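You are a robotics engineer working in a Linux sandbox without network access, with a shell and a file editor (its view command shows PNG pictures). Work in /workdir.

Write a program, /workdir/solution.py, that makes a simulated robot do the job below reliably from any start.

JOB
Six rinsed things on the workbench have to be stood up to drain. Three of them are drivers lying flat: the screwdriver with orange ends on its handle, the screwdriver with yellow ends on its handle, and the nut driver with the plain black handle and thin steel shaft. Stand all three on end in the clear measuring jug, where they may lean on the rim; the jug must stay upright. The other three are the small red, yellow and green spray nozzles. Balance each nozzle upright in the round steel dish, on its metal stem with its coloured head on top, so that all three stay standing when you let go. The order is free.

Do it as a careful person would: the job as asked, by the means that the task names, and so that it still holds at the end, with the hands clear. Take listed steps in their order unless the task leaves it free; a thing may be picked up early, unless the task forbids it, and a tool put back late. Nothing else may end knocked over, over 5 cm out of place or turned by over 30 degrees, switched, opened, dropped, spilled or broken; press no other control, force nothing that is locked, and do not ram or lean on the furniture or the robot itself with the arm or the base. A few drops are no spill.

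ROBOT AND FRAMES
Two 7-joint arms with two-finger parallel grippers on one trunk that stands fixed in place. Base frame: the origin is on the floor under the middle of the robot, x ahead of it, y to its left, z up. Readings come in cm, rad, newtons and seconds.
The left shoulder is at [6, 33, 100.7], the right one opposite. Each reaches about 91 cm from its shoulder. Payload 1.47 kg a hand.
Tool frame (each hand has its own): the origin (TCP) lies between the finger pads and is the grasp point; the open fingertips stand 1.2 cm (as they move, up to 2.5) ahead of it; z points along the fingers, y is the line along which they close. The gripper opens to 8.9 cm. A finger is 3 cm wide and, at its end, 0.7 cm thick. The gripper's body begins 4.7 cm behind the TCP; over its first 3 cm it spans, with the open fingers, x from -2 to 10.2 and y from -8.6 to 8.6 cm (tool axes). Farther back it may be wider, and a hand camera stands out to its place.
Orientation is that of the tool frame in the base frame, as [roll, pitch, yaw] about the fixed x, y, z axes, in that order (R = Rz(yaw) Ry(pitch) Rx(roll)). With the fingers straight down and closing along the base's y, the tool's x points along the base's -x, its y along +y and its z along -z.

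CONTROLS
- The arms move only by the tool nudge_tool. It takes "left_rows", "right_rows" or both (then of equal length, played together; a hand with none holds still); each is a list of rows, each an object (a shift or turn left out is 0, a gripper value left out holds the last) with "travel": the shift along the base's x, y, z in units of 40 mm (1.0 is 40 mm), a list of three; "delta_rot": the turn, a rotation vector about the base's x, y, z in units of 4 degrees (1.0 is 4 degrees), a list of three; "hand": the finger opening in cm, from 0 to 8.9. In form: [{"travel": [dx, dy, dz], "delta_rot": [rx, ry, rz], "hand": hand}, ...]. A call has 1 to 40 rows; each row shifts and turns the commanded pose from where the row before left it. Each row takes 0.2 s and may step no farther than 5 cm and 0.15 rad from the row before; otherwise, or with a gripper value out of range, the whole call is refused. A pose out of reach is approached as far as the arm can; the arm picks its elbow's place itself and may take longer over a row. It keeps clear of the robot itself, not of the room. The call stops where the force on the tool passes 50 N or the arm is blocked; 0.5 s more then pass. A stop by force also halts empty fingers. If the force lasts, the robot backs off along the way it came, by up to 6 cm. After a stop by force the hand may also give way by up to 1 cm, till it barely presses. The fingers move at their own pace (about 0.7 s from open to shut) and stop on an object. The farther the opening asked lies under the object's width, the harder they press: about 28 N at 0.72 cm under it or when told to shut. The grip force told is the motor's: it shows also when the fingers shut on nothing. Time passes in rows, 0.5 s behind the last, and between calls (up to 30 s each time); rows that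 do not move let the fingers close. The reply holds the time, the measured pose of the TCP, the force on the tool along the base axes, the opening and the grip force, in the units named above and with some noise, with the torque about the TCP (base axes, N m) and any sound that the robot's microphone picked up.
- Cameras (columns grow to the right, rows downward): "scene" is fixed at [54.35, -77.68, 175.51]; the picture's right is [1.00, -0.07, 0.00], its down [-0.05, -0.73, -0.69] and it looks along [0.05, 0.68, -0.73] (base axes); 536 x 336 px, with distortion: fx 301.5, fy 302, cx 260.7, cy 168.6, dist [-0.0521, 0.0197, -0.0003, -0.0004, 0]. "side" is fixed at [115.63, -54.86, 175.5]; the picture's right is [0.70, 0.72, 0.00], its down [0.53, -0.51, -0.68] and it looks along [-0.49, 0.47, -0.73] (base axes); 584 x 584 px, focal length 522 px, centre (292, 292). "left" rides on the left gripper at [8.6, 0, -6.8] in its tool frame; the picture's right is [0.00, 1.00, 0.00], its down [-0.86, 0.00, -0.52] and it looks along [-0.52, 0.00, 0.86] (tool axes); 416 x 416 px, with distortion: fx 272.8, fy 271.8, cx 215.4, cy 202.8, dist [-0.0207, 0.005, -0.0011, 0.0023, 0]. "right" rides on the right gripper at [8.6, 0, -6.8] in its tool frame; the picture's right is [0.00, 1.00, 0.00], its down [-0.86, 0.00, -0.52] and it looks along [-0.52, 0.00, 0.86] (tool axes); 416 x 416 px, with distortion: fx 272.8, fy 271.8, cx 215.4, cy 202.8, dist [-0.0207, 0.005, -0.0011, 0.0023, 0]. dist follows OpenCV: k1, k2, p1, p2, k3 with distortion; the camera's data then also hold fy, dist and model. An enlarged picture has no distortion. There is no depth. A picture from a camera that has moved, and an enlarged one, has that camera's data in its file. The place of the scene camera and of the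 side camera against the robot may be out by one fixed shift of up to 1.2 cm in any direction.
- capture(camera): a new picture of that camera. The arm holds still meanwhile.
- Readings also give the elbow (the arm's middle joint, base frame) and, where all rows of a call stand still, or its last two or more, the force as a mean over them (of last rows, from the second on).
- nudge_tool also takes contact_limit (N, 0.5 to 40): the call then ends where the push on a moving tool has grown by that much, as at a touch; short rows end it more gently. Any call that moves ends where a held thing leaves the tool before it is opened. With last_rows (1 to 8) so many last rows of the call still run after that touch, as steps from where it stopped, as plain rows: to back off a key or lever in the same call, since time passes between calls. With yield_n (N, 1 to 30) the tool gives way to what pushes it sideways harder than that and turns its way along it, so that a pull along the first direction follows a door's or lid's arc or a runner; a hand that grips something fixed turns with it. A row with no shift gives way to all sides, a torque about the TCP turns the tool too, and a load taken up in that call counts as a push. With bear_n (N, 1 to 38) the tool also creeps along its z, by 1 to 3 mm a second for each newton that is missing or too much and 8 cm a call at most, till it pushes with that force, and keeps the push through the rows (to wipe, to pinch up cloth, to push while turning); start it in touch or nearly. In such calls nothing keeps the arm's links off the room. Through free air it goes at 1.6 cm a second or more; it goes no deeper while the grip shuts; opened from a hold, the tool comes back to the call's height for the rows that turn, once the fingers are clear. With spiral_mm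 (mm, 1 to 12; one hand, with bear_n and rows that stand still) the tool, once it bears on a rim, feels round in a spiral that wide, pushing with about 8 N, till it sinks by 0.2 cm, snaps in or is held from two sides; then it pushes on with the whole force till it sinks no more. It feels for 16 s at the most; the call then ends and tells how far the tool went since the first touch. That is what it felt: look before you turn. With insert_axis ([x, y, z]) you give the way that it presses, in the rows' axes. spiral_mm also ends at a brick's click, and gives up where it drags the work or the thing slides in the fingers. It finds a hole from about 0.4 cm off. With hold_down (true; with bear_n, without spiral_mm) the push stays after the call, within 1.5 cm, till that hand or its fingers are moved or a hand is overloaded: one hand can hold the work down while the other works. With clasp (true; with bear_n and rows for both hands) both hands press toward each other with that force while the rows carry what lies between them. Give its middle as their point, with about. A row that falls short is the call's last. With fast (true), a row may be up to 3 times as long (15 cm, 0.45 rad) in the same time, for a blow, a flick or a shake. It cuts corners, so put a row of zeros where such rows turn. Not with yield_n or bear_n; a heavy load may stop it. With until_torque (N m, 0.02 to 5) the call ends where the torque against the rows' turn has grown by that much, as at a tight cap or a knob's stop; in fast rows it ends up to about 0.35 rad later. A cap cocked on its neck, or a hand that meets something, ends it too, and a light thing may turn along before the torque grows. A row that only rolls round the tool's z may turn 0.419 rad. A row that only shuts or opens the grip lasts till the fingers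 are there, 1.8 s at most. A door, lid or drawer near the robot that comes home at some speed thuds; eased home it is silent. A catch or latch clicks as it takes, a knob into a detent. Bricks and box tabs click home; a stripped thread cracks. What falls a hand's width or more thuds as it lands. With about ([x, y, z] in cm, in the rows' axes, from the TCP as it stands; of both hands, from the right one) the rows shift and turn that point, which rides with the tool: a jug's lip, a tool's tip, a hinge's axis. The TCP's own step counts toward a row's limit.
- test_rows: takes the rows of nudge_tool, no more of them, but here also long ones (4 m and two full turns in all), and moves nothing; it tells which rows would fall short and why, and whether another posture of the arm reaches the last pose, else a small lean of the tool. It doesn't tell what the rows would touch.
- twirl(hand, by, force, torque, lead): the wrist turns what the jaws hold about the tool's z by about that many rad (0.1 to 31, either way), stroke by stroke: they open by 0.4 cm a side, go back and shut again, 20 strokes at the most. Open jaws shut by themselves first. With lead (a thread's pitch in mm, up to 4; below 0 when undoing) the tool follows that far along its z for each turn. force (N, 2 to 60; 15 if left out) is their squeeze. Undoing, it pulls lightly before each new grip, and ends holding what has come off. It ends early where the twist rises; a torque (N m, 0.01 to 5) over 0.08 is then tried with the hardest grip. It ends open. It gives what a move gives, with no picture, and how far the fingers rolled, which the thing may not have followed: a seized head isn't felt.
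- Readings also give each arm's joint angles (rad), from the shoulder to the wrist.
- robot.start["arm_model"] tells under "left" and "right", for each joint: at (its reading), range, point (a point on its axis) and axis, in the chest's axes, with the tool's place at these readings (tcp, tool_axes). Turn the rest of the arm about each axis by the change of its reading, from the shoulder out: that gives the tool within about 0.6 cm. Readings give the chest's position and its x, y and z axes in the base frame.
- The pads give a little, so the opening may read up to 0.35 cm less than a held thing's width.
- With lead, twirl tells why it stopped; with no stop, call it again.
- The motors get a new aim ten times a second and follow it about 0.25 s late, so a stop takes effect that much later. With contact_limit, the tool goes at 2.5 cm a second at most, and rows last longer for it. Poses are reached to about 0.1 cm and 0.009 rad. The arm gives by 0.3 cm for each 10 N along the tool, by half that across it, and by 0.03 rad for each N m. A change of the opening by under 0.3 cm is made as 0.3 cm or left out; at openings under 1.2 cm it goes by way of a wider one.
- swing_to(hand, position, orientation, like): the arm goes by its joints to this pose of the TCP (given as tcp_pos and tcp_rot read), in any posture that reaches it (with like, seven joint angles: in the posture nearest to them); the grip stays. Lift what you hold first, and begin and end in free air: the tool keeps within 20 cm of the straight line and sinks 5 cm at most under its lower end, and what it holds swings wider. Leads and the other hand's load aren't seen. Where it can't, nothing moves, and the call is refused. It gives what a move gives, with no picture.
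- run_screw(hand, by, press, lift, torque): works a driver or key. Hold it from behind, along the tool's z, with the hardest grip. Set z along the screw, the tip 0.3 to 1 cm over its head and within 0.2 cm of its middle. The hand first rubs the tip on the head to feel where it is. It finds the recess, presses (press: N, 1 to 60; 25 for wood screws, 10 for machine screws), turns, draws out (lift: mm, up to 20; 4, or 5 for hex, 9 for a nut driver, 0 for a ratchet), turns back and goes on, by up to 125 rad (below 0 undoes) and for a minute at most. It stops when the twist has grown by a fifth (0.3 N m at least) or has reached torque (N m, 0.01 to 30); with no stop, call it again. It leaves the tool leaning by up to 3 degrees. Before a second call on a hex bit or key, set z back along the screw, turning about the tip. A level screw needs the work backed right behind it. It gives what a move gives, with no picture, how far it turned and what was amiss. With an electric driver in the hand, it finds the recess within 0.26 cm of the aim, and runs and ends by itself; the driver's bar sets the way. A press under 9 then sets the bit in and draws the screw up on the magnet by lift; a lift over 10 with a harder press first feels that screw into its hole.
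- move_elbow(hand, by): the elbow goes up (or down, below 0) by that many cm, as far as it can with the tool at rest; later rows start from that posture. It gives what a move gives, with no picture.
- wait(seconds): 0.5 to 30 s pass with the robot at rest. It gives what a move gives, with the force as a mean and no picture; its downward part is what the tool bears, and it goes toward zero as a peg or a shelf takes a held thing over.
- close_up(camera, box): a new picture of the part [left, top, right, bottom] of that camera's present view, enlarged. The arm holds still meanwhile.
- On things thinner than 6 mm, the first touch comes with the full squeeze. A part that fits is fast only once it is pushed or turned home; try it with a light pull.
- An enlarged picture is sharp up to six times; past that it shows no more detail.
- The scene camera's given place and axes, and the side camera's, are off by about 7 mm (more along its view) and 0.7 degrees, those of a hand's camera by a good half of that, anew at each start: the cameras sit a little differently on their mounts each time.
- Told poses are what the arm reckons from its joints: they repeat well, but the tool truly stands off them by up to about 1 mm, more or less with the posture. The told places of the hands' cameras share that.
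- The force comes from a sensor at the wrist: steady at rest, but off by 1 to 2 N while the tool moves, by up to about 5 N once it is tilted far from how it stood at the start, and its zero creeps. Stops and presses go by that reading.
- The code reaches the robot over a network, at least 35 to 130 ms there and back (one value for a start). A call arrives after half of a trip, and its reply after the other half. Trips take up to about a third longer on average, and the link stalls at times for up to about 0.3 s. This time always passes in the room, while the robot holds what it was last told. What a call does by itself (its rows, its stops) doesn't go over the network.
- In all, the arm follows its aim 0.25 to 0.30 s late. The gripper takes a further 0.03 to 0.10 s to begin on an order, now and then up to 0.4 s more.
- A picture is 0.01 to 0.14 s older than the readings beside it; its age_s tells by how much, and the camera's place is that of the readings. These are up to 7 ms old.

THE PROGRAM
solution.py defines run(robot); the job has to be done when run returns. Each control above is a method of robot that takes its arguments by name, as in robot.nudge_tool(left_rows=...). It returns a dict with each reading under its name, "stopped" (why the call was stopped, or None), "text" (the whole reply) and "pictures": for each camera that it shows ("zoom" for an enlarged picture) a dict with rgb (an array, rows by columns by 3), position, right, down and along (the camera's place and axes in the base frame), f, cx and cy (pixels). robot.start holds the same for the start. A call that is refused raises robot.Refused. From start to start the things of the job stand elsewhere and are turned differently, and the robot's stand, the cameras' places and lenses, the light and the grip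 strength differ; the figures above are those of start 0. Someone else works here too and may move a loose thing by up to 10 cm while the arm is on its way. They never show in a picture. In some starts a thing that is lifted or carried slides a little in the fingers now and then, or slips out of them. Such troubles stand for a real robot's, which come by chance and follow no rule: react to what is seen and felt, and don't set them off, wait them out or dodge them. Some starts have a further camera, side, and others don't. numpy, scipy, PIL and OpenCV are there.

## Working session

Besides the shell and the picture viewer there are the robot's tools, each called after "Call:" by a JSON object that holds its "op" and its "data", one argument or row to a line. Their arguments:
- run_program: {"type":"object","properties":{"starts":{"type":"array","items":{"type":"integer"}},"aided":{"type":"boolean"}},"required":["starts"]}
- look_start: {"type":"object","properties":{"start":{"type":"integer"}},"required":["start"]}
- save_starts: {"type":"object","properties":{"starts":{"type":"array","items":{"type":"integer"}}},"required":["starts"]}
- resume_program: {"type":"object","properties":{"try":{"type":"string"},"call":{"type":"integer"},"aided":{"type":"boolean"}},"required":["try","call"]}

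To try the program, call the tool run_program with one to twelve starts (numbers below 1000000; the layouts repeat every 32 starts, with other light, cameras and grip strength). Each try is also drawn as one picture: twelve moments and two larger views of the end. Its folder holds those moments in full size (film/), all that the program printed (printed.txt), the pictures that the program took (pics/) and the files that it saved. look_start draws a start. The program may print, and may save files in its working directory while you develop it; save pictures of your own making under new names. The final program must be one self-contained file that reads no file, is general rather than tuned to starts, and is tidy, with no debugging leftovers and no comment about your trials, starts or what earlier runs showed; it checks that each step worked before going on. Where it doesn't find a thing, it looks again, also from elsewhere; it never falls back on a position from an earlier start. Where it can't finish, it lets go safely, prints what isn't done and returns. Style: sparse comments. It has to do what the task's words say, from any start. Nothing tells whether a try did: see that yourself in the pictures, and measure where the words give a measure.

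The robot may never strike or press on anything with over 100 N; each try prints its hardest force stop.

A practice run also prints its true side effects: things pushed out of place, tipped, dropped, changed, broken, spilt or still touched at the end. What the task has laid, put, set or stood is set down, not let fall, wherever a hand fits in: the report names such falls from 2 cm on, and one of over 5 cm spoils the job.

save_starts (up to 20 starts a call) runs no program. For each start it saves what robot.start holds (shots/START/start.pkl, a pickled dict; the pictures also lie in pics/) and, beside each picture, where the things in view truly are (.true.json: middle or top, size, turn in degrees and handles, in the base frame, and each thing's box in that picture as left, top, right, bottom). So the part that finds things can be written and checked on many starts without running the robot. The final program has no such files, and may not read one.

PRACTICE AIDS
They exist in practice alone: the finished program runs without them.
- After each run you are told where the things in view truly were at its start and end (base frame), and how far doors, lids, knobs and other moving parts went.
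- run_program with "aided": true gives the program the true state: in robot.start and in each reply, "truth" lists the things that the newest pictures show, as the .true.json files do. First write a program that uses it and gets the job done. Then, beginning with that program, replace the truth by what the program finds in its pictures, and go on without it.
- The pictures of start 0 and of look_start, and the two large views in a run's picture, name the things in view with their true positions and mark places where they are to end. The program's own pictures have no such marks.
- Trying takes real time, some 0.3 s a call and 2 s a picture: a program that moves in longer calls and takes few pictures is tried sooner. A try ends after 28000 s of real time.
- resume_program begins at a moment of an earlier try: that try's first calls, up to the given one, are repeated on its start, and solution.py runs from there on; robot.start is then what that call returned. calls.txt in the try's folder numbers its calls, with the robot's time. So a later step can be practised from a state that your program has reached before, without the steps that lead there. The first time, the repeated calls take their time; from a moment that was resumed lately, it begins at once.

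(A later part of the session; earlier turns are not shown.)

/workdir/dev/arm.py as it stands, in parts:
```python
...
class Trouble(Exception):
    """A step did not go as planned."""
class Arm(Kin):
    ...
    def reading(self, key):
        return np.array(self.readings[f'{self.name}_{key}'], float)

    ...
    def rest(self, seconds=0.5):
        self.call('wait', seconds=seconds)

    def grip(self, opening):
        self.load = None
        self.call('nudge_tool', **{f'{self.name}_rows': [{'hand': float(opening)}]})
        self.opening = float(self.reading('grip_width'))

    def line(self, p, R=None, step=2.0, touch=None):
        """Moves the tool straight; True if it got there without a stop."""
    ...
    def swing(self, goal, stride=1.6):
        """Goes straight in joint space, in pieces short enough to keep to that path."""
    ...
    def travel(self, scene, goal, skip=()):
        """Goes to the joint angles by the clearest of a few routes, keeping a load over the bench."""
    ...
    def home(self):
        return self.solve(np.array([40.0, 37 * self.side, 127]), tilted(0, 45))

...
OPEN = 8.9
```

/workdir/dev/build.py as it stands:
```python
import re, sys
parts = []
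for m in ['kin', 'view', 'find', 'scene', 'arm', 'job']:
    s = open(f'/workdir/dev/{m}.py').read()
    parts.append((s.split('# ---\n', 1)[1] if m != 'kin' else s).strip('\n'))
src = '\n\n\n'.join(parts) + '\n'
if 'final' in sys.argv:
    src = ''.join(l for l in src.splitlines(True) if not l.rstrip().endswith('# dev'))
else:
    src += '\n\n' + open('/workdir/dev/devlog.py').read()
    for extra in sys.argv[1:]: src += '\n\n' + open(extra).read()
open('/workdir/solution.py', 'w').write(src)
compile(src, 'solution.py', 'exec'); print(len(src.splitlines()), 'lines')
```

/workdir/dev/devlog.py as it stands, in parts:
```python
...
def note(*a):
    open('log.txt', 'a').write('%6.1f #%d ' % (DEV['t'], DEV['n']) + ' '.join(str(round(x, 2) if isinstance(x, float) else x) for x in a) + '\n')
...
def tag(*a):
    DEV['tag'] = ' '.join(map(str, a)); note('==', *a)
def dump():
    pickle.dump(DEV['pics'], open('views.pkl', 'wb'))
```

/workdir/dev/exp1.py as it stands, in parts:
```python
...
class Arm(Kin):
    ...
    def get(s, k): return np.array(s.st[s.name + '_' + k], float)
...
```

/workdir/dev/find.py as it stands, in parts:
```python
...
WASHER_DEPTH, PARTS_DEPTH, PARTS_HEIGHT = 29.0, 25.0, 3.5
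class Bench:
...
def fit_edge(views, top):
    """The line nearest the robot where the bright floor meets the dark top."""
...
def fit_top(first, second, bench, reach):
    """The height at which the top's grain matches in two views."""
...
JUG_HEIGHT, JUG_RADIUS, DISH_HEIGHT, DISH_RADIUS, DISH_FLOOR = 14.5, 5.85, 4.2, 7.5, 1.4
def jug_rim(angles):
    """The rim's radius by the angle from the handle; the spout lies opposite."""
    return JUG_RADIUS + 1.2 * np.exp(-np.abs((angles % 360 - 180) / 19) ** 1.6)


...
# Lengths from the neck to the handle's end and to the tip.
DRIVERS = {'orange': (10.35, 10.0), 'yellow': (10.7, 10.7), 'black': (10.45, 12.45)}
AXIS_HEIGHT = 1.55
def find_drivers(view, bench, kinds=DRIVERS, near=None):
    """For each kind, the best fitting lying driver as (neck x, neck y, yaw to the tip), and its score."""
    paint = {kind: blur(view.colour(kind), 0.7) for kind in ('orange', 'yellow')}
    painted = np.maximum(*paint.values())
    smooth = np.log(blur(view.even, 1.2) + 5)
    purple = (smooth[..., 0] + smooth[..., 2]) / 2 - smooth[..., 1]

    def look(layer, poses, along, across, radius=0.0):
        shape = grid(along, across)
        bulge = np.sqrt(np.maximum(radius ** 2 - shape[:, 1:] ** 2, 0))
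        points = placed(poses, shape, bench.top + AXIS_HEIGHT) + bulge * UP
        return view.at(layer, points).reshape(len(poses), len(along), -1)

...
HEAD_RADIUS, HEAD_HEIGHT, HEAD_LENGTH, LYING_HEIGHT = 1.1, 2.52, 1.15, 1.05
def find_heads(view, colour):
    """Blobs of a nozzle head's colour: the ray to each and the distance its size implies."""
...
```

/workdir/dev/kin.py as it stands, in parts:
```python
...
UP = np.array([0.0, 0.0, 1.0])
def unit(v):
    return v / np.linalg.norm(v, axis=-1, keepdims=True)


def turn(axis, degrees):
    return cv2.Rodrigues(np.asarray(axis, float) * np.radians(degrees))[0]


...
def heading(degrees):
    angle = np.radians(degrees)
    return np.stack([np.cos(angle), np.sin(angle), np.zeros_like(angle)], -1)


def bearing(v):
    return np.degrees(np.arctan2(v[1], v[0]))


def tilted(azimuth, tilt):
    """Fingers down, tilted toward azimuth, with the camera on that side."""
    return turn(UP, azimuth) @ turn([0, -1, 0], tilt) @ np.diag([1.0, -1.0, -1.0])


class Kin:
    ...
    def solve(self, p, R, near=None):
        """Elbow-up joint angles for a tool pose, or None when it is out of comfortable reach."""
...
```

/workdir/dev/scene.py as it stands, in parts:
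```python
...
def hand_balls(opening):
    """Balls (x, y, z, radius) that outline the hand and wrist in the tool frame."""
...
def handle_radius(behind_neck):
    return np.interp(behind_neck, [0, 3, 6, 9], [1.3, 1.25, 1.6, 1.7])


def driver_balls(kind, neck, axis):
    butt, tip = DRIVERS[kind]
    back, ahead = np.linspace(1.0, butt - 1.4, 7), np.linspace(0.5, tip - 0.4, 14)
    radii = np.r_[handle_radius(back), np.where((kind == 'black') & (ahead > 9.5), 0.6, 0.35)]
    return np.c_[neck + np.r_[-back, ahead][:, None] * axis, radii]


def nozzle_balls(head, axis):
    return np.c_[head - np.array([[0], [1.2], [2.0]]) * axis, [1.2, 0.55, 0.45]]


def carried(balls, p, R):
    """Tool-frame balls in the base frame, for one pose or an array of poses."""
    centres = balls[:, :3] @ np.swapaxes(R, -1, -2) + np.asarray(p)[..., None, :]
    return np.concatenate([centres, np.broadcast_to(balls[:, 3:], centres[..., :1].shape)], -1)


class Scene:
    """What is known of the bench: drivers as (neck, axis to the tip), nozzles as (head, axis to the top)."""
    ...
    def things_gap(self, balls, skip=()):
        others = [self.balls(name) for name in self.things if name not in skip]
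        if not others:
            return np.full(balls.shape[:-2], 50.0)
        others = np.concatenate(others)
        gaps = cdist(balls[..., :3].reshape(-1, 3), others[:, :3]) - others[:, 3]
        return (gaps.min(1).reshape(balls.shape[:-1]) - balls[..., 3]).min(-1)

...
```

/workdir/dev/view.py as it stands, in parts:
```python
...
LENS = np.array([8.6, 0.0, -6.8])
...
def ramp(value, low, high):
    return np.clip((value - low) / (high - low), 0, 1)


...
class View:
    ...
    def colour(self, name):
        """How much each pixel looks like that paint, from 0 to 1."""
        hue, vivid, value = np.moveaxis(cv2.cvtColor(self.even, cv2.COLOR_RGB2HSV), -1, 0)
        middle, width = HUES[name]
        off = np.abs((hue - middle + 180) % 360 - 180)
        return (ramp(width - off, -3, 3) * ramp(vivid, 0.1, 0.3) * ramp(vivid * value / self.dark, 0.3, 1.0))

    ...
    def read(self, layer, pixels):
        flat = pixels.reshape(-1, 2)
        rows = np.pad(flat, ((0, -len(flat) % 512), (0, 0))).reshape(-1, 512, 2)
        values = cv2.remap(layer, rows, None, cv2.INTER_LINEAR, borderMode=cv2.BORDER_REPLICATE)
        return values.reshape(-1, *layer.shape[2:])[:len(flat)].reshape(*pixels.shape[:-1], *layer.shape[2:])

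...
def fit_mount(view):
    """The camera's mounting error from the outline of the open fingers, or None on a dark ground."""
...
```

```bash
cd /workdir; python - <<'E'
s=open('dev/find.py').read()
s=s.replace("DRIVERS = {'orange': (10.35, 10.0), 'yellow': (10.7, 10.7), 'black': (10.45, 12.45)}","""DRIVERS = {'orange screwdriver': (10.35, 10.0), 'yellow screwdriver': (10.7, 10.7), 'nut driver': (10.45, 12.45)}
NOZZLES = ('red nozzle', 'yellow nozzle', 'green nozzle')""")
s=s.replace("for kind in ('orange', 'yellow')}","for kind in DRIVERS if kind != 'nut driver'}").replace("'black'","'nut driver'")
open('dev/find.py','w').write(s)
s=open('dev/view.py').read()
s=s.replace("HUES[name]","HUES[name.split()[0]]")
open('dev/view.py','w').write(s)
s=open('dev/scene.py').read().replace("'black'","'nut driver'")
open('dev/scene.py','w').write(s)
s=open('dev/kin.py').read()
s=s.replace('''def tilted(''','''def apart(a, b):
    return np.abs((a - b + 180) % 360 - 180)


def level(v):
    return v * [1, 1, 0]


def align(a, b):
    """The shortest turn that takes direction a to direction b."""
    axis = np.cross(a, b)
    size = np.linalg.norm(axis)
    return turn(axis / size, np.degrees(np.arctan2(size, a @ b))) if size > 1e-6 else np.eye(3)


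def tilted(''')
open('dev/kin.py','w').write(s)
E
cat > dev/job.py <<'E'
from arm import *
# ---
USUAL_TOP = 86.0
SURE = {'orange screwdriver': 0.6, 'yellow screwdriver': 0.6, 'nut driver': 0.86, 'jug': 0.6, 'dish': 0.5}


def crossing(sights):
    """The point nearest to several (eye, ray) sights, and how far they miss it."""
    across = [np.eye(3) - np.outer(ray, ray) for _, ray in sights]
    point = np.linalg.solve(sum(across), sum(a @ eye for a, (eye, _) in zip(across, sights)))
    return point, max(np.linalg.norm(a @ (point - eye)) for a, (eye, _) in zip(across, sights))


def seated(point, R, opening, lowest):
    """The TCP on the tool's axis through point, with the fingers reaching down to that height."""
    corners = np.array([(x, y, 2.5) for x in (-1.5, 1.5) for y in np.array([-1, 1]) * (opening / 2 + 0.75)])
    return point + R[:, 2] * (lowest - point[2] - (corners @ R[2]).min()) / R[2, 2]


def in_tool(thing, p, R):
    return R.T @ (thing[0] - p), R.T @ thing[1]


def in_base(held, p, R):
    return p + R @ held[0], R @ held[1]


class Job:
    def __init__(self, robot):
        readings = dict(robot.start)
        self.arms = [Arm(robot, name, readings) for name in ('left', 'right')]
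        self.scene, self.hints, self.done = None, {}, set()

    # Looking

    def calibrate(self, arm):
        arm.grip(OPEN)
        arm.swing(arm.home())
        mount = fit_mount(arm.look())
        for x, y, azimuth, tilt in ((30, 24, -30, 35), (20, 50, 70, 45), (25, 35, 0, 20)):
            if mount is None:
                arm.swing(arm.solve(np.array([x, y * arm.side, 128.0]), tilted(azimuth * arm.side, tilt)))
                mount = fit_mount(arm.look())
        if mount is not None:
            arm.mount = mount
        note('mount', mount)  # dev
        arm.swing(arm.home())
        return arm.look()

    def prepare(self):
        tag('prepare')  # dev
        first = [self.calibrate(arm) for arm in self.arms]
        bench = fit_edge(first, USUAL_TOP)
        if bench is None:
            raise Trouble('the bench was not found')
        self.scene = Scene(bench)
        views = self.sweep((0, 25, 50, -25, -50), 46)
        views = first + views
        pairs = [(a, b) for a, b in itertools.combinations(views, 2)
                 if a.mount is b.mount and 12 < np.linalg.norm(level(a.eye - b.eye)) < 36]
        fits = np.array([fit for fit in (fit_top(a, b, bench, 4) for a, b in pairs[:6]) if fit and fit[1] > 0.2])
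        note('tops', fits.T)  # dev
        if len(fits):
            top = np.average(fits[:, 0], weights=fits[:, 1] ** 3 * (np.abs(fits[:, 0] - np.median(fits[:, 0])) < 0.6) + 1e-6)
            self.scene.bench = fit_edge(views, top) or bench
        note('bench', self.scene.bench.top, self.scene.bench.front, bearing(self.scene.bench.inward))  # dev
        self.record(views[2:])

    def by_reach(self, point):
        return sorted(self.arms, key=lambda arm: np.linalg.norm(level(point - arm.shoulder)))

    def park(self, arm):
        if np.abs(arm.reading('joint angles') - arm.home()).max() > 0.15:
            arm.travel(self.scene, arm.home())

    def go(self, arm, goal, skip=()):
        for other in self.arms:
            if other is not arm:
                self.park(other)
        arm.travel(self.scene, goal, skip)

    def look_down(self, point, height, aside=0.0, arms=None):
        """A picture of the point from that far above it, or from as near to there as an arm gets."""
        bench = self.scene.bench
        for back, arm in itertools.product(range(0, 25, 4), arms or self.by_reach(point)):
            out = unit(level(point - arm.shoulder))
            eye = point + height * UP + aside * bench.across - back * out
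            for azimuth in (bearing(bench.inward), bearing(out)):
                R = tilted(azimuth, 20 + np.degrees(np.arctan2((point - eye) @ heading(azimuth), height)))
                p = eye - R @ LENS
                q = arm.solve(p, R)
                if q is not None and self.scene.gap(carried(hand_balls(OPEN), p, R)) > 1.5:
                    self.go(arm, q)
                    if arm.opening < OPEN - 0.3:
                        arm.grip(OPEN)
                    return arm.look()
        return None

    def sweep(self, stations, height):
        points = [self.scene.bench.point(11, across) for across in stations]
        views = [self.look_down(point, height, arms=self.by_reach(point)[:1]) for point in points]
        return [view for view in views if view is not None]

    def record(self, views, names=None):
        """Enters what the views show into the scene; returns the names of what they show for sure."""
        scene, bench, best = self.scene, self.scene.bench, {}
        names = names or ('jug', 'dish', *DRIVERS, *NOZZLES)
        for view in views:
            found = find_drivers(view, bench, [name for name in DRIVERS if name in names and name not in self.done])
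            found.update({name: find(view, bench) for name, find in (('jug', find_jug), ('dish', find_dish)) if name in names})
            for name, (pose, quality) in found.items():
                if pose is not None and quality > best.get(name, (None, 0))[1]:
                    best[name] = pose, quality
        note('saw', {name: (pose.round(1).tolist(), round(float(q), 2)) for name, (pose, q) in best.items()})  # dev
        sure = {name for name, (_, quality) in best.items() if quality > SURE[name]}
        for name, (pose, quality) in best.items():
            place = np.r_[pose[:2], bench.top + {'jug': JUG_HEIGHT, 'dish': DISH_FLOOR}.get(name, AXIS_HEIGHT)]
            if quality > 0.7 * SURE[name] and (name in sure or name not in self.hints):
                self.hints[name] = place
            if name in sure and name in DRIVERS:
                scene.things[name] = place, heading(pose[2])
            elif name in sure:
                setattr(scene, name, pose)
        for name in NOZZLES:
            heads = [head for view in views if name in names and name not in self.done for head in self.heads(view, name)]
            if heads:
                self.hints[name] = min(heads, key=lambda head: head[0])[1]
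                scene.things[name] = self.hints[name], UP
                sure.add(name)
                note('saw', name, self.hints[name], len(heads))  # dev
        return sure

    def heads(self, view, name):
        """The places of blobs that could be this nozzle, as (doubt, place, ray)."""
        scene, heads = self.scene, []
        for ray, distance in find_heads(view, name):
            place = view.eye + ray * (scene.bench.top + HEAD_HEIGHT - view.eye[2]) / min(ray[2], -0.1)
            if scene.dish is not None and np.linalg.norm(place[:2] - scene.dish) < DISH_RADIUS - 1:
                place = place + ray * DISH_FLOOR / ray[2]
            size = distance / np.linalg.norm(place - view.eye)
            if name == 'yellow nozzle' and 'yellow screwdriver' in scene.things:
                handle = scene.balls('yellow screwdriver')[:7, :3]
                if np.linalg.norm(np.cross(handle - view.eye, ray), axis=1).min() < 2:
                    continue
            if 0.74 < size < 1.3 and -2 < scene.bench.depth(place) < PARTS_DEPTH + 1.5:
                heads.append((abs(size - 0.95) + 0.3 * (1 + ray[2]), place, ray))
        return heads

    def nearby(self, point):
        return [name for name in ('jug', 'dish', *DRIVERS, *NOZZLES)
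                if name not in self.hints or np.linalg.norm(level(self.hints[name] - point)) < 32]

    def locate(self, name):
        """Measures a thing from straight above, searching the bench if it isn't where it was last seen."""
        tag('locate', name)  # dev
        for stations, height in ((None, 0), ((0, 25, 50, -25, -50), 46), ((12, 37, 62, 80, -12, -37, -62, -80), 36)):
            if stations:
                self.hints.pop(name, None)
                self.record(self.sweep(stations, height))
            for _ in range(3):
                if name not in self.hints:
                    break
                hint = self.hints[name]
                if self.measure_nozzle(name, hint) if name in NOZZLES else self.measure(name, hint):
                    return
                if np.linalg.norm(self.hints[name] - hint) < 1:
                    break
        raise Trouble('it was not found')

    def measure(self, name, hint):
        view = self.look_down(hint, 30 if name == 'jug' else 37)
        return view is not None and name in self.record([view], self.nearby(hint)) and np.linalg.norm(self.hints[name] - hint) < 5

    def measure_nozzle(self, name, hint):
        arm, sights = self.by_reach(hint)[0], []
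        for aside in (-7, 7):
            view = self.look_down(hint, 26, aside * arm.side, [arm])
            heads = [] if view is None else self.heads(view, name)
            if not heads:
                return False
            sights.append((view.eye, min(heads, key=lambda head: head[0] + np.linalg.norm(head[1] - hint) / 20)[2]))
        self.record([view], self.nearby(hint))
        head, miss = crossing(sights)
        note('head', head, miss)  # dev
        height = head[2] - self.ground(head)
        if miss > 0.3 or not 0.3 < height < 3.3:
            return False
        self.hints[name] = head
        if height < 1.8:
            raise Trouble('it lies')
        self.scene.things[name] = head + (HEAD_HEIGHT - height) * UP, UP
        return True

    def ground(self, point):
        inside = self.scene.dish is not None and np.linalg.norm(point[:2] - self.scene.dish) < DISH_RADIUS
        return self.scene.bench.top + DISH_FLOOR * inside

    # Handling

    def clearance(self, balls, p, R, rises, skip):
        return self.scene.gap(carried(balls, p + np.multiply.outer(rises, UP), R), skip).min()

    def reach(self, arm, p, R, rise):
        """Joint angles for the pose that much higher, if the arm can come straight down from there."""
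        q = arm.solve(p, R)
        return None if q is None else arm.solve(p + rise * UP, R, q)

    def close_on(self, arm, name, p, R, widths):
        """Comes down on a thing from above its grip pose and takes it; returns how it sits in the tool frame."""
        if not arm.line(p + 3 * UP, R, touch=6) or not arm.line(p, R, step=0.25, touch=4):
            arm.line(arm.pose()[0] + 6 * UP)
            raise Trouble('the fingers met something on the way down')
        opening = arm.opening
        arm.grip(0)
        arm.rest()
        if not widths[0] < arm.reading('grip_width') < widths[1]:
            arm.grip(opening)
            arm.line(p + 6 * UP)
            raise Trouble('the grip missed')
        arm.opening = float(arm.reading('grip_width'))
        p, R = arm.pose()
        held = tuple(part * [1, 0, 1] for part in in_tool(self.scene.things.pop(name), p, R))
        arm.load = driver_balls(name, *held) if name in DRIVERS else nozzle_balls(*held)
        return held

    def set_down(self, arm, p, R, early, late):
        """Lowers the load till it touches, between early above and late below the pose."""
        if not arm.line(p + early * UP, R, step=1.0, touch=4):
            return False
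        arm.rest()
        arm.line(p - late * UP, R, step=0.055, touch=1.6)
        arm.rest()
        note('touch', arm.pose()[0] - p)  # dev
        return arm.pose()[0][2] > p[2] - late + 0.1

    # Drivers

    def driver_grips(self, name, options):
        """Clear grips on a lying driver's handle, best first; options are (cost, from the end, pitch, roll, camera side)."""
        neck, axis = self.scene.things[name]
        grips = []
        for (cost, end, pitch, roll, side), opening in itertools.product(options, (5.2, 4.4)):
            R = turn(axis, roll) @ tilted(bearing(side * axis), side * pitch)
            point = neck - (DRIVERS[name][0] - end) * axis
            p = seated(point, R, opening, self.scene.bench.top + 0.3)
            bite = 2.5 - (point - p) @ R[:, 2]
            gap = self.clearance(hand_balls(opening), p, R, [0, 2, 4, 7], [name])
            if gap > 0.3 and bite > 0.3:
                grips.append((cost + 0.4 * (opening < 5) + 3 * ramp(gap, 1.1, 0.3) + 2 * ramp(bite, 0.65, 0.3), p, R, opening))
        return sorted(grips, key=lambda grip: grip[0])

    def standing_grips(self, name):
        end = 2.4 + (sum(DRIVERS[name]) - 20.35) * 0.35
        return self.driver_grips(name, [(abs(pitch - 24) / 8 + abs(roll) / 6, end, pitch, roll, -1)
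                                        for pitch in (10, 17, 24, 30) for roll in (0, -8, 8)])

    def jug_pose(self, arm, name, held):
        """A clear, reachable tool pose that stands the held driver in the jug, near the rim: (p, R, rise, joints above)."""
        scene, tip_length = self.scene, DRIVERS[name][1]
        floor = np.r_[scene.jug[:2], scene.bench.top + 0.5]
        natural = bearing(floor - arm.shoulder)
        taken = [bearing(-scene.things[other][1]) for other in DRIVERS if other in self.done]
        rise = 24.0 if taken else 17.5
        load, hand, opened = driver_balls(name, *held), hand_balls(3.4), hand_balls(4.8)
        options = []
        for lean, aside in itertools.product(range(0, 360, 15), (1.1, -1.1)):
            room = jug_rim(lean + 14 * aside - scene.jug[2]) - 0.5 - handle_radius(14.6 - tip_length)
            foot = floor + aside * heading(lean + 90) - 0.2 * heading(lean)
            tilt = turn(heading(lean + 90), np.degrees(np.arctan2(np.sqrt(room ** 2 - aside ** 2) + 0.2, 14.0)))
            cost = (apart(lean, natural) / 150 + sum(3 * ramp(apart(lean, other), 115, 40) for other in taken)
                    + ramp(apart(lean + 14 * aside, scene.jug[2] + 180), 45, 20) + 0.3 * (aside < 0))
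            for azimuth in natural + np.arange(-60, 61, 20):
                R = tilted(azimuth, 90)
                R = tilt @ align(R @ held[1], -UP) @ R
                options.append((cost + abs(azimuth - natural) / 50, foot - R @ (held[0] + tip_length * held[1]), R))
        options.sort(key=lambda option: option[0])
        for margin in (1.0, 0.6, 0.3):
            for _, p, R in options:
                if (self.clearance(load[:-2], p, R, np.arange(0, rise, 1.5), [name, 'jug']) > margin
                        and self.clearance(hand, p, R, np.arange(0, 10, 1.5), [name]) > margin - 0.3
                        and scene.gap(carried(opened, p - np.outer([0, 2, 4, 6], R[:, 2]) + np.outer([0, 1, 1, 1], UP), R), [name]).min() > margin - 0.3):
                    q = self.reach(arm, p, R, rise)
                    if q is not None:
                        return p, R, rise, q
        return None

    def plan_driver(self, name):
        for arm in self.by_reach(self.scene.things[name][0]):
            tried = 0
            for _, p, R, opening in self.standing_grips(name):
                q = self.reach(arm, p, R, 8)
                if q is not None and tried < 3:
                    tried += 1
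                    if self.jug_pose(arm, name, in_tool(self.scene.things[name], p, R)):
                        return arm, p, R, opening, q
        return None

    def turn_driver(self, name):
        """Lays a driver down again so that its handle can be taken from behind."""
        tag('turn', name)  # dev
        scene, bench = self.scene, self.scene.bench
        lying = scene.things[name]
        butt, tip = DRIVERS[name]
        reaches = [bench.across @ end for end in self.area]
        targets = []
        for swerve, depth, across in itertools.product(range(-100, 101, 20), (6, 8, 10, 12.5), np.arange(min(reaches), max(reaches), 3)):
            axis = heading(bearing(bench.inward) + swerve)
            neck = bench.point(depth, across, AXIS_HEIGHT)
            balls = driver_balls(name, neck + 0.3 * UP, axis)
            if (bench.depth(balls[:, :3]).min() > 1.8 and (balls[:, :3] @ bench.across).max() < max(reaches)
                    and (balls[:, :3] @ bench.across).min() > min(reaches) and scene.gap(balls + [0, 0, 1, 0], [name]) > 0.3):
                gap = scene.gap(balls[:7] + [0, 0, 1.5, 0], [name])
                if gap > 2.2 and scene.things_gap(balls, [name]) > 1.5:
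                    targets.append((np.linalg.norm(neck - lying[0]) / 12 + apart(bearing(axis), bearing(lying[1])) / 150 + 2 * ramp(gap, 5, 2), neck, axis))
        targets.sort(key=lambda target: target[0])
        grips = self.driver_grips(name, [(abs(pitch) / 15 + abs(roll) / 5 + abs(end - 6.3) / 2, end, pitch, roll, side)
                                         for end in (6.3, 8.8) for pitch in (0, -10, 10, -20, 20, -30, 30)
                                         for roll in (0, -9, 9, -17, 17) for side in (1, -1)])
        for arm in self.by_reach(lying[0]):
            reachable = (grip for grip in grips if self.reach(arm, grip[1], grip[2], 7) is not None)
            reachable = list(itertools.islice(reachable, 6))
            for _, neck, axis in targets if reachable else ():
                scene.things[name] = neck, axis
                easy = any(self.reach(arm, p + 2 * unit(level(p - arm.shoulder)), R, 8) is not None for _, p, R, _ in self.standing_grips(name)[:2])
                scene.things[name] = lying
                spin = turn(UP, bearing(axis) - bearing(lying[1]))
                for _, p, R, opening in reachable if easy else ():
                    to, turned = neck + spin @ (p - lying[0]), spin @ R
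                    above = self.reach(arm, to, turned, 7)
                    if above is not None and self.clearance(hand_balls(4.8), to, turned, [0, 3, 7], [name]) > 0.7:
                        note('turn plan', p, to, bearing(axis))  # dev
                        self.go(arm, self.reach(arm, p, R, 7))
                        arm.grip(opening)
                        held = self.close_on(arm, name, p, R, (2.2, 3.8))
                        arm.line(p + 7 * UP, step=1.0)
                        arm.travel(scene, above)
                        self.set_down(arm, to, turned, 1.0, 0.6)
                        scene.things[name] = neck, axis
                        self.hints[name] = neck
                        arm.grip(arm.opening + 1.3)
                        arm.line(arm.pose()[0] + 7 * UP)
                        return
        raise Trouble('no way to take it')

    def stand_driver(self, name):
        self.locate('jug')
        self.locate(name)
        plan = self.plan_driver(name)
        if plan is None:
            self.turn_driver(name)
            self.locate(name)
            plan = self.plan_driver(name)
        if plan is None:
            raise Trouble('no way to take it')
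        tag('take', name)  # dev
        arm, p, R, opening, q = plan
        self.go(arm, q)
        arm.look()  # dev
        arm.grip(opening)
        held = self.close_on(arm, name, p, R, (2.9, 3.8))
        note('expect', held[0] + held[1] * (DRIVERS[name][1] - DRIVERS[name][0]) / 2)  # dev
        arm.look()  # dev
        arm.line(p + 8 * UP, step=1.0)
        p, R, rise, q = self.jug_pose(arm, name, held)
        arm.travel(self.scene, q)
        arm.look()  # dev
        if not self.set_down(arm, p, R, 1.5, 1.0):
            arm.line(p + rise * UP, R)
            raise Trouble('it did not reach the bottom of the jug')
        arm.look()  # dev
        self.scene.things[name] = in_base(held, *arm.pose())
        self.done.add(name)
        arm.grip(arm.opening + 1.3)
        arm.rest()
        p = arm.pose()[0]
        arm.line(p - 2 * R[:, 2] + UP, step=0.6)
        arm.line(p - 6 * R[:, 2] + UP, step=1.0)

    # Nozzles

    def dish_pose(self, arm, name, held, R):
        """A clear, reachable tool pose that stands the held nozzle in the dish: (p, R, joints above)."""
        scene = self.scene
        middle = np.r_[scene.dish, scene.bench.top + DISH_FLOOR + HEAD_HEIGHT]
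        natural = bearing(middle - arm.shoulder)
        others = [scene.things[other][0] for other in NOZZLES if other in self.done]
        upright = align(R @ held[1], UP) @ R
        upright = turn(UP, 90 - bearing(-upright[:, 1])) @ upright
        options = []
        for angle, radius in itertools.product(range(0, 360, 15), (3.0, 3.8, 2.0)):
            head = middle + radius * heading(angle)
            cost = apart(angle, natural) / 200 + abs(radius - 3)
            cost += sum(abs(np.linalg.norm(level(head - other)) - 5.2) for other in others)
            for azimuth in natural + np.arange(-75, 76, 15):
                R = turn(UP, azimuth) @ upright
                options.append((cost + abs(azimuth - natural) / 60, head - R @ held[0], R))
        options.sort(key=lambda option: option[0])
        balls = np.r_[hand_balls(3.2), nozzle_balls(*held)[:1]]
        for margin in (1.2, 0.8, 0.4):
            for _, p, R in options:
                if self.clearance(balls, p, R, [0, 1.5, 3, 6], [name]) > margin:
                    q = self.reach(arm, p, R, 6)
                    if q is not None:
                        return p, R, q
        return None

    def plan_nozzle(self, name):
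        head = self.scene.things[name][0]
        for arm in self.by_reach(head):
            grips = []
            for swerve, tilt, opening in itertools.product(range(-80, 81, 20), (0, 12, 22, 31, 40), (4.6, 3.4)):
                R = tilted(bearing(head - arm.shoulder) + swerve, tilt)
                p = seated(head, R, opening, self.ground(head) + 0.5)
                gap = self.clearance(hand_balls(opening), p, R, [0, 2, 4, 7], [name])
                if gap > 0.3:
                    grips.append((abs(swerve) / 50 + abs(tilt - 26) / 15 + (opening < 4) + 3 * ramp(gap, 1.6, 0.3), p, R, opening))
            tried = 0
            for _, p, R, opening in sorted(grips, key=lambda grip: grip[0]):
                q = self.reach(arm, p, R, 6)
                if q is not None and tried < 8:
                    tried += 1
                    if self.dish_pose(arm, name, in_tool(self.scene.things[name], p, R), R):
                        return arm, p, R, opening, q
        raise Trouble('no way to take it')

    def stand_nozzle(self, name):
        self.locate('dish')
        self.locate(name)
        tag('take', name)  # dev
        arm, p, R, opening, q = self.plan_nozzle(name)
        self.go(arm, q)
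        head, axis = self.scene.things[name]
        view = arm.look()
        shifts = [level(view.eye + ray * (head[2] - view.eye[2]) / ray[2] - head) for _, _, ray in self.heads(view, name)]
        shift = min(shifts, key=np.linalg.norm, default=10 * UP)
        note('shift', shift)  # dev
        if np.linalg.norm(shift) > 0.7:
            raise Trouble('it was moved')
        self.scene.things[name] = head + shift, axis
        arm.grip(opening)
        held = self.close_on(arm, name, p + shift, R, (1.8, 2.5))
        note('expect', held[0] - held[1] * 0.97)  # dev
        arm.look()  # dev
        arm.line(p + 6 * UP, step=1.0)
        p, R, q = self.dish_pose(arm, name, held, R)
        arm.travel(self.scene, q)
        arm.look()  # dev
        if not self.set_down(arm, p, R, 1.2, 0.8):
            arm.line(p + 6 * UP, R)
            raise Trouble('it did not reach the bottom of the dish')
        arm.look()  # dev
        self.scene.things[name] = in_base(held, *arm.pose())
        self.hints[name] = self.scene.things[name][0]
        self.done.add(name)
        arm.grip(arm.opening + 1.0)
        arm.line(arm.pose()[0] + 6 * UP, step=0.7)

    def next_driver(self, names):
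        def effort(name):
            if name not in self.scene.things or self.scene.jug is None:
                return 200
            return np.linalg.norm(self.scene.things[name][0][:2] - self.scene.jug[:2]) + 100 * (self.plan_driver(name) is None)

        return min(names, key=effort)

    def work(self):
        self.prepare()
        self.area = [ball[:3] for name in DRIVERS if name in self.scene.things for ball in self.scene.balls(name)]
        self.area = [point + way * 2 * self.scene.bench.across for point in self.area + [self.hints['jug']] for way in (1, -1)]
        tries = dict.fromkeys([*DRIVERS, *NOZZLES], 0)
        while True:
            left = [name for name in tries if name not in self.done and tries[name] < 3]
            if not left:
                break
            drivers = [name for name in left if name in DRIVERS]
            name = self.next_driver(drivers) if drivers else left[0]
            tries[name] += 1
            try:
                (self.stand_driver if name in DRIVERS else self.stand_nozzle)(name)
            except Trouble as trouble:
                print(f'{name}: {trouble}')
                note('TROUBLE', trouble)  # dev
                for arm in self.arms:
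                    if arm.load is not None:
                        return
        tag('final')  # dev
        self.look_down(self.hints['jug'], 32)
        for aside in (7, -7):
            self.look_down(self.hints['dish'], 28, aside)
        for arm in self.arms:
            self.park(arm)


def run(robot):
    try:
        Job(robot).work()
    finally:  # dev
        dump()  # dev
E
sed -i 's/        self.rgb = np.asarray(picture\[.rgb.\], np.float32)/        self.rgb, self.mount = np.asarray(picture["rgb"], np.float32), mount/; s/picture\["rgb"\]/picture['"'rgb'"']/' dev/view.py; python dev/build.py
```

```text
1177 lines
```

Call:
{"op": "run_program", "data": {
  "starts": [52],
  "aided": true
}}

```text
start 52: the program ran to its end; ended at 177 s after 99 calls; force stops 0; side effects: nut driver is still touched; picture: runs/012_start52/film.png
truly, at the start (base frame, cm): cross screwdriver middle [70.0, 24.0, 87.5], turned 0.0 degrees; measuring jug middle [71.0, 10.5, 93.2], turned -90.0 degrees; flat screwdriver middle [66.0, 43.1, 87.5], turned -11.0 degrees; nut driver middle [70.0, 36.0, 87.5], turned 0.0 degrees; spray nozzle middle [68.0, -43.6, 87.5], turned 74.0 degrees; steel parts dish middle [70.9, -9.1, 88.1], turned 11.0 degrees; spray nozzle middle [74.9, -45.2, 87.5], turned -24.0 degrees; spray nozzle middle [63.1, -58.4, 87.5], turned -67.0 degrees
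truly, at the end (base frame, cm): cross screwdriver middle [71.4, 12.1, 95.4], turned 177.0 degrees; measuring jug middle [71.0, 10.5, 93.2], turned -89.0 degrees; flat screwdriver middle [66.0, 43.1, 87.5], turned -11.0 degrees; nut driver middle [71.1, 8.4, 121.8], turned 20.0 degrees; spray nozzle middle [68.0, -43.6, 87.5], turned 74.0 degrees; steel parts dish middle [70.9, -9.1, 88.1], turned 11.0 degrees; spray nozzle middle [74.9, -45.2, 87.5], turned -24.0 degrees; spray nozzle middle [63.1, -58.4, 87.5], turned -67.0 degrees; on button middle [91.6, -1.2, 121.4], slid to -0.0 (shut 0.0, open 0.4); off button middle [91.6, -1.2, 119.4], slid to -0.0 (shut 0.0, open 0.4); brass blanking plug middle [98.5, 18.3, 120.8], turned 0.0 degrees; coupler sleeve middle [91.8, 31.8, 120.9], slid to -0.0 (shut 0.0, open 0.5); relief valve middle [98.0, 16.1, 114.4], turned 0.0 degrees; pressure knob middle [98.9, 31.8, 127.9], turned to 0.0 degrees (shut 0.0, open 330.0); wheel middle [89.3, 1.6, 96.2], turned to -0.0 degrees (shut 0.0, open 360.0); pressure washer middle [107.5, 12.1, 131.5], turned -90.0 degrees
truly, parts that move: on button slides from 0 (shut) to 4 (open) mm: -0 at the start, -0 to -0 on the way, -0 at the end; off button slides from 0 (shut) to 4 (open) mm: -0 at the start, -0 to -0 on the way, -0 at the end; wheel turns from 0 (shut) to 360 (open) degrees: -0 at the start, -0 to -0 on the way, -0 at the end; coupler sleeve slides from 0 (shut) to 5 (open) mm: -0 at the start, -0 to -0 on the way, -0 at the end; warning tag turns from 0 (shut) to 80 (open) degrees: -0 at the start, -0 to -0 on the way, -0 at the end; pressure knob turns from 0 (shut) to 330 (open) degrees: 0 at the start, 0 to 0 on the way, 0 at the end; torque setting grip turns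 from 0 (shut) to 300 (open) degrees: 0 at the start, 0 to 0 on the way, 0 at the end; motor fan turns from 0 (shut) to 360 (open) degrees: 0 at the start, 0 to 0 on the way, 0 at the end
nut driver: it did not reach the bottom of the jug
```

```bash
cd /workdir; cut -c1-260 runs/012_start52/log.txt
```

```text
   0.0 #0 == prepare
   0.8 #1   l nudge [ 30.42   9.99 129.53] w 8.9 F [ 0.   0.  -0.2] T [ 0. -1.  0.]  
   0.8 #1    TRUE cross screwdriver [70.  24.  87.5] 0.0 0
   0.8 #1    TRUE measuring jug [71.  10.5 93.2] -90.0 0
   0.8 #1    TRUE flat screwdriver [66.  43.1 87.5] -11.0 0
   0.8 #1    TRUE nut driver [70.  36.  87.5] 0.0 0
   0.8 #1    TRUE spray nozzle [ 68.  -43.6  87.5] 74.0 0
   0.8 #1    TRUE steel parts dish [70.9 -9.1 88.1] 11.0 0
   0.8 #1    TRUE spray nozzle [ 74.9 -45.2  87.5] -24.0 0
   0.8 #1    TRUE spray nozzle [ 63.1 -58.4  87.5] -67.0 0
   2.9 #2   l swing [ 38.73  21.57 128.79] w 8.9 F [-0.2  0.4  0.2] T [-4. -3. -1.]  
   8.6 #3   l swing [ 40.01  37.   127.01] w 8.9 F [-0.1  0.4  0.3] T [-3.  3. -3.]  
   9.7 #5 mount [-0.26 -0.03  0.67 -0.47]
  12.5 #6   l swing [ 45.33  36.81 155.76] w 8.9 F [0.3 0.  1. ] T [-3. 11.  6.]  
  14.7 #7   l swing [ 40.    36.92 126.97] w 8.9 F [0.4 0.4 0.6] T [-3. 11. -4.]  
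  16.7 #10   r nudge [ 33.96 -19.43 123.17] w 8.9 F [ 0.2 -0.1  0.2] T [2. 3. 0.]  
  18.7 #11   r swing [ 37.9  -26.55 124.85] w 8.9 F [-0.1  0.1  0. ] T [-4.  0.  0.]  
  20.7 #12   r swing [ 39.98 -36.98 127.  ] w 8.9 F [0.1 0.1 0.2] T [-2.  3.  2.]  
  21.8 #14 mount [-0.33  0.11 -0.54  0.22]
  23.1 #15   r swing [ 39.99 -36.97 127.02] w 8.9 F [0.1 0.  0.2] T [-2.  4.  2.]  
  24.2 #17 route 1 1.6
  28.1 #18   l swing [ 60.3    2.04 122.29] w 8.9 F [-0.1  0.   0.1] T [-1. -1. -1.]  
  29.2 #20 route 1 0.8
  30.7 #21   l swing [ 63.03  25.12 122.7 ] w 8.9 F [-0.4 -0.2  0.1] T [ 1. -4.  1.]  
  31.8 #23 route 1 0.8
  34.1 #24   l swing [ 63.09  49.89 122.68] w 8.9 F [-0.2  0.3 -0.1] T [-5. -3. -1.]  
  35.2 #26 route 1 1.5
  38.3 #27   l swing [ 40.02  36.97 126.99] w 8.9 F [0.1 0.6 0.5] T [-5.  7. -5.]  
  38.3 #27 route 1 1.4
  41.1 #28   r swing [ 62.98 -25.06 122.69] w 8.9 F [ 0.2 -0.1  0. ] T [2. 3. 1.]  
  42.2 #30 route 1 0.8
  44.5 #31   r swing [ 63.06 -49.99 122.71] w 8.9 F [0.3 0.  0.1] T [-1.  5.  1.]  
  45.5 #33 tops [[85.96 86.15 86.04 86.15 86.5  86.79]
 [ 0.42  0.44  0.48  0.43  0.24  0.46]]
  45.5 #33 bench 86.09 57.85 0.04
  45.5 #33 saw {'orange screwdriver': ([70.0, 23.9, -0.2], 0.98), 'yellow screwdriver': ([65.9, 43.2, 349.0], 0.97), 'jug': ([71.0, 12.0, 268.9], 1.03), 'dish': ([70.8, -9.4], 0.87), 'nut driver': ([69.0, 35.9, -1.2], 1.14)}
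  45.5 #33 saw red nozzle [ 67.97 -43.77  88.61] 2
  45.5 #33 saw yellow nozzle [ 74.88 -45.32  88.61] 2
  45.5 #33 saw green nozzle [ 63.14 -58.5   88.61] 1
  45.5 #33 == locate jug
  45.5 #33 route 1 1.5
  68.4 #34   r swing [ 39.99 -36.95 126.96] w 8.9 F [-0.1 -0.1  0.5] T [0. 5. 3.]  
  68.4 #34 route 1 1.6
  71.5 #35   l swing [ 65.22  12.05 121.28] w 8.9 F [ 0.1  0.3 -0.2] T [-4.  0.  0.]  
  72.6 #37 saw {'orange screwdriver': ([70.0, 23.8, -1.2], 0.94), 'yellow screwdriver': ([65.8, 42.6, 348.5], 0.75), 'nut driver': ([69.0, 35.7, -1.0], 1.17), 'jug': ([70.9, 11.9, 268.0], 1.15), 'dish': ([70.8, -9.1], 0.8)}
  72.6 #37 == locate orange screwdriver
  72.6 #37 route 1 0.9
  76.6 #38   l swing [ 64.17  23.88 115.32] w 8.9 F [-0.2  0.5 -0.4] T [-8. -2. -1.]  
  77.7 #40 saw {'orange screwdriver': ([70.0, 23.9, -0.4], 1.04), 'nut driver': ([69.0, 35.8, -1.0], 1.16), 'jug': ([71.0, 11.9, 270.7], 0.89)}
  77.7 #40 == take orange screwdriver
  77.7 #40 route 2 3.9
  83.5 #41   l swing [ 63.59  24.01 109.36] w 8.9 F [-0.1  0.2 -0.3] T [-3. -2.  0.]  
  86.1 #42   l swing [ 61.36  23.84 103.32] w 8.9 F [ 0.1  0.5 -0.1] T [-8.  1. -2.]  
  87.1 #43   l swing [61.38 23.94 97.3 ] w 8.9 F [0.  0.  0.2] T [-1.  2.  1.]  
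  89.5 #46   l nudge [61.37 23.94 97.3 ] w 5.18 F [-0.1  0.3 -0.2] T [-5. -3.  0.]  
  92.2 #47   l nudge [61.36 23.85 92.23] w 5.18 F [ 0.   0.4 -0.2] T [-5.  0. -1.]  
  95.2 #48   l nudge [61.35 23.97 89.27] w 5.18 F [0.  0.2 0. ] T [-3.  1.  0.]  
  96.2 #49   l nudge [61.35 23.97 89.29] w 3.36 F [0.  0.2 0.2] T [-3.  1.  0.]  
  97.3 #50 expect [-7.07  0.    5.01]
  98.4 #51   l wait [61.36 23.97 89.29] w 3.36 F [-0.1  0.3  0.1] T [-4. -1. -1.]  
  98.4 #51    HELD cross screwdriver [-7.14  0.08  5.19] tilt 1
  98.4 #52    HELD cross screwdriver [-7.14  0.08  5.19] tilt 1
 100.7 #53   l nudge [61.32 23.94 97.3 ] w 3.36 F [ 0.1  0.3 -1.2] T [-4.  6. -1.]  
 100.7 #53    HELD cross screwdriver [-7.18  0.01  5.2 ] tilt 1
 100.7 #53 route 2 4.6
 102.6 #54   l swing [ 65.49  21.03 104.63] w 3.36 F [ 0.4  0.6 -0.8] T [-12.  10.  -2.]  
 102.6 #54    HELD cross screwdriver [-7.29  0.05  5.14] tilt 21
 104.2 #55   l swing [ 68.28  17.97 112.36] w 3.36 F [ 0.1  0.8 -0.6] T [-13.   8.  -7.]  
 104.2 #55    HELD cross screwdriver [-7.3   0.05  5.16] tilt 43
 105.8 #56   l swing [ 69.78  15.   120.43] w 3.36 F [ 0.3  0.6 -0.6] T [-8.  6. -5.]  
 105.8 #56    HELD cross screwdriver [-7.39 -0.05  5.14] tilt 62
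 107.4 #57   l swing [ 69.95  12.21 128.47] w 3.36 F [ 0.5  0.5 -0.7] T [-4.  7. -5.]  
 107.4 #57    HELD cross screwdriver [-7.4  -0.14  5.13] tilt 74
 108.4 #58   l swing [ 74.45  12.09 122.67] w 3.36 F [0.2 0.6 0.2] T [-3. 16. -6.]  
 108.4 #58    HELD cross screwdriver [-7.36 -0.18  5.18] tilt 75
 109.5 #59   l wait [ 74.47  12.16 122.48] w 3.36 F [ 0.4  0.8 -0.5] T [-6.  7. -7.]  
 109.5 #59    HELD cross screwdriver [-7.39 -0.15  5.16] tilt 74
 109.5 #60    HELD cross screwdriver [-7.39 -0.15  5.16] tilt 74
 116.6 #61   l nudge [ 74.45  12.12 106.49] w 3.36 F [ 0.5  0.8 -0.5] T [-5.  9. -7.]  
 116.6 #61    HELD cross screwdriver [-7.42 -0.21  5.15] tilt 74
 117.7 #62   l wait [ 74.49  12.15 106.55] w 3.36 F [ 0.6  0.7 -0.4] T [-5. 11. -7.]  
 117.7 #62    HELD cross screwdriver [-7.36 -0.21  5.15] tilt 74
 123.1 #63   l nudge [ 74.52  12.18 105.46] w 3.36 F [0.5 1.1 0.6] T [-10.  10. -10.] stopped in row 24 (left hand): the force on the tool changed by as much as was asked; the commanded pose now lies on the row's line, as far along as the tool got 
 123.1 #63    HELD cross screwdriver [-7.38 -0.17  5.14] tilt 74
 124.2 #64   l wait [ 74.52  12.18 105.46] w 3.36 F [0.3 1.1 0.6] T [ -9.  10. -10.]  
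 124.2 #64    HELD cross screwdriver [-7.38 -0.17  5.14] tilt 74
 124.2 #64 touch [ 0.04 -0.01  0.44]
 125.3 #65   l wait [ 74.52  12.18 105.46] w 3.36 F [0.4 1.1 0.6] T [-10.  12. -11.]  
 125.3 #65    HELD cross screwdriver [-7.38 -0.17  5.14] tilt 74
 125.3 #66    HELD cross screwdriver [-7.38 -0.17  5.14] tilt 74
 126.5 #67   l nudge [ 74.52  12.18 105.46] w 4.64 F [0.3 1.1 0.4] T [-10.   9. -10.]  
 126.5 #67    TRUE cross screwdriver [73.9 12.3 96.5] 160.0 73
 129.2 #69   l nudge [ 73.09  12.7  107.76] w 4.64 F [0.5 1.  0.6] T [ -6.  13. -10.]  
 130.7 #70   l nudge [ 70.12  13.63 110.28] w 4.64 F [0.4 0.9 0.5] T [-6. 11. -7.]  
 130.7 #70 == locate jug
 130.7 #70 route 1 1.6
 133.2 #71   l swing [ 65.26  11.93 121.32] w 4.64 F [0.1 0.3 0.2] T [-5.  2. -1.]  
 134.4 #72   l nudge [ 65.26  11.92 121.27] w 8.83 F [0.1 0.2 0. ] T [-2.  2.  0.]  
 135.5 #74 saw {'yellow screwdriver': ([65.9, 42.6, 347.4], 0.74), 'nut driver': ([69.0, 35.8, -1.7], 1.18), 'jug': ([70.9, 11.9, 268.4], 1.08), 'dish': ([70.8, -9.0], 0.8)}
 135.5 #74 == locate nut driver
 135.5 #74 route 1 1.0
 138.8 #75   l swing [ 63.2   35.86 115.26] w 8.83 F [-0.3  0.1  0.1] T [-3. -3.  1.]  
 139.9 #77 saw {'yellow screwdriver': ([65.8, 43.0, 347.8], 1.06), 'nut driver': ([69.0, 36.0, -0.8], 1.14), 'jug': ([74.6, 30.3, 322.7], 0.31)}
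 139.9 #77 == take nut driver
 139.9 #77 route 1 3.2
 144.1 #78   l swing [ 63.76  34.69 104.63] w 8.83 F [0.  0.3 0.1] T [-5.  3.  1.]  
 146.5 #79   l swing [61.1  36.1  97.19] w 8.83 F [-0.1  0.2 -0.1] T [-4. -2.  0.]  
 149.0 #82   l nudge [61.12 36.13 97.22] w 5.15 F [0.1 0.4 0.1] T [-6.  2. -1.]  
 151.6 #83   l nudge [61.09 36.09 92.24] w 5.15 F [-0.1  0.2  0.1] T [-3.  0.  0.]  
 154.6 #84   l nudge [61.11 36.06 89.28] w 5.15 F [-0.1  0.6  0.3] T [-8.  0. -2.]  
 156.1 #85   l nudge [61.1  36.05 89.3 ] w 3.36 F [0.1 0.5 0.3] T [-4.  5.  1.]  
 156.1 #85    TRUE nut driver [70.  36.1 87.5] 0.0 0
 157.2 #86 expect [-7.44 -0.    5.11]
 158.3 #87   l wait [61.1  36.05 89.3 ] w 3.36 F [0.  0.6 0.3] T [-3.  2.  4.]  
 158.3 #87    HELD flat screwdriver [-3.66  7.08  3.65] tilt 0
 158.3 #87    HELD nut driver [-7.41  0.13  5.25] tilt 0
 158.3 #88    HELD flat screwdriver [-3.66  7.08  3.65] tilt 0
 158.3 #88    HELD nut driver [-7.41  0.13  5.25] tilt 0
 160.6 #89   l nudge [61.1  36.05 97.29] w 3.36 F [ 0.1  0.4 -1.2] T [-5. 11. -1.]  
 160.6 #89    HELD flat screwdriver [-0.47  7.03 10.95] tilt 0
 160.6 #89    HELD nut driver [-7.19  0.13  5.76] tilt 6
 160.6 #89 route 2 5.5
 162.8 #90   l swing [ 69.25  25.21 109.93] w 3.33 F [-0.1  0.5 -1.1] T [ 0.  8. -3.]  
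 162.8 #90    HELD nut driver [-6.95  0.08  6.17] tilt 36
 164.3 #91   l swing [ 72.19  14.09 122.89] w 3.33 F [ 0.2  0.8 -0.9] T [-2.  7. -8.]  
 164.3 #91    HELD nut driver [-7.01  0.05  6.16] tilt 67
 165.9 #92   l swing [ 70.76   6.9  136.92] w 3.33 F [ 0.2  0.5 -0.6] T [ 1. 11. -4.]  
 165.9 #92    HELD nut driver [-7.1  -0.05  6.13] tilt 90
 167.6 #93   l swing [ 66.28   7.72 151.75] w 3.33 F [ 0.8  0.8 -0.4] T [ 1. 19. -7.]  
 167.6 #93    HELD nut driver [-7.16  0.02  6.15] tilt 103
 169.0 #94   l swing [ 69.13   8.31 143.7 ] w 3.33 F [0.4 0.9 0.2] T [-2. 26. -7.]  
 169.0 #94    HELD nut driver [-7.17 -0.06  6.18] tilt 105
 170.6 #95   l swing [ 66.23   7.69 129.78] w 3.33 F [ 0.4  0.8 -0.2] T [ 1. 21. -9.]  
 170.6 #95    HELD nut driver [-7.14 -0.07  6.13] tilt 103
 171.7 #96   l wait [ 66.23   7.71 129.83] w 3.33 F [ 0.5  0.9 -0.1] T [ 1. 23. -9.]  
 171.7 #96    HELD nut driver [-7.18 -0.03  6.15] tilt 103
 171.7 #97    HELD nut driver [-7.18 -0.03  6.15] tilt 103
 175.9 #98   l nudge [ 66.14   7.74 122.15] w 3.26 F [ 0.   0.9 -0.6] T [-3. 22. -8.] stopped in row 9 (left hand): the force on the tool changed by as much as was asked; the commanded pose now lies on the row's line, as far along as the tool got 
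 175.9 #98    TRUE cross screwdriver [73.5 12.1 96.3] 169.0 64
 175.9 #98    TRUE measuring jug [71.3 10.5 93.4] -90.0 3
 175.9 #98    HELD nut driver [-6.89 -0.05  6.43] tilt 105
 177.4 #99   l nudge [ 66.27   7.62 129.9 ] w 3.26 F [ 0.3  0.6 -0.9] T [-1. 15. -5.]  
 177.4 #99    TRUE cross screwdriver [71.4 12.1 95.4] 177.0 56
 177.4 #99    HELD nut driver [-6.99 -0.    6.43] tilt 106
 177.4 #99 TROUBLE it did not reach the bottom of the jug
```

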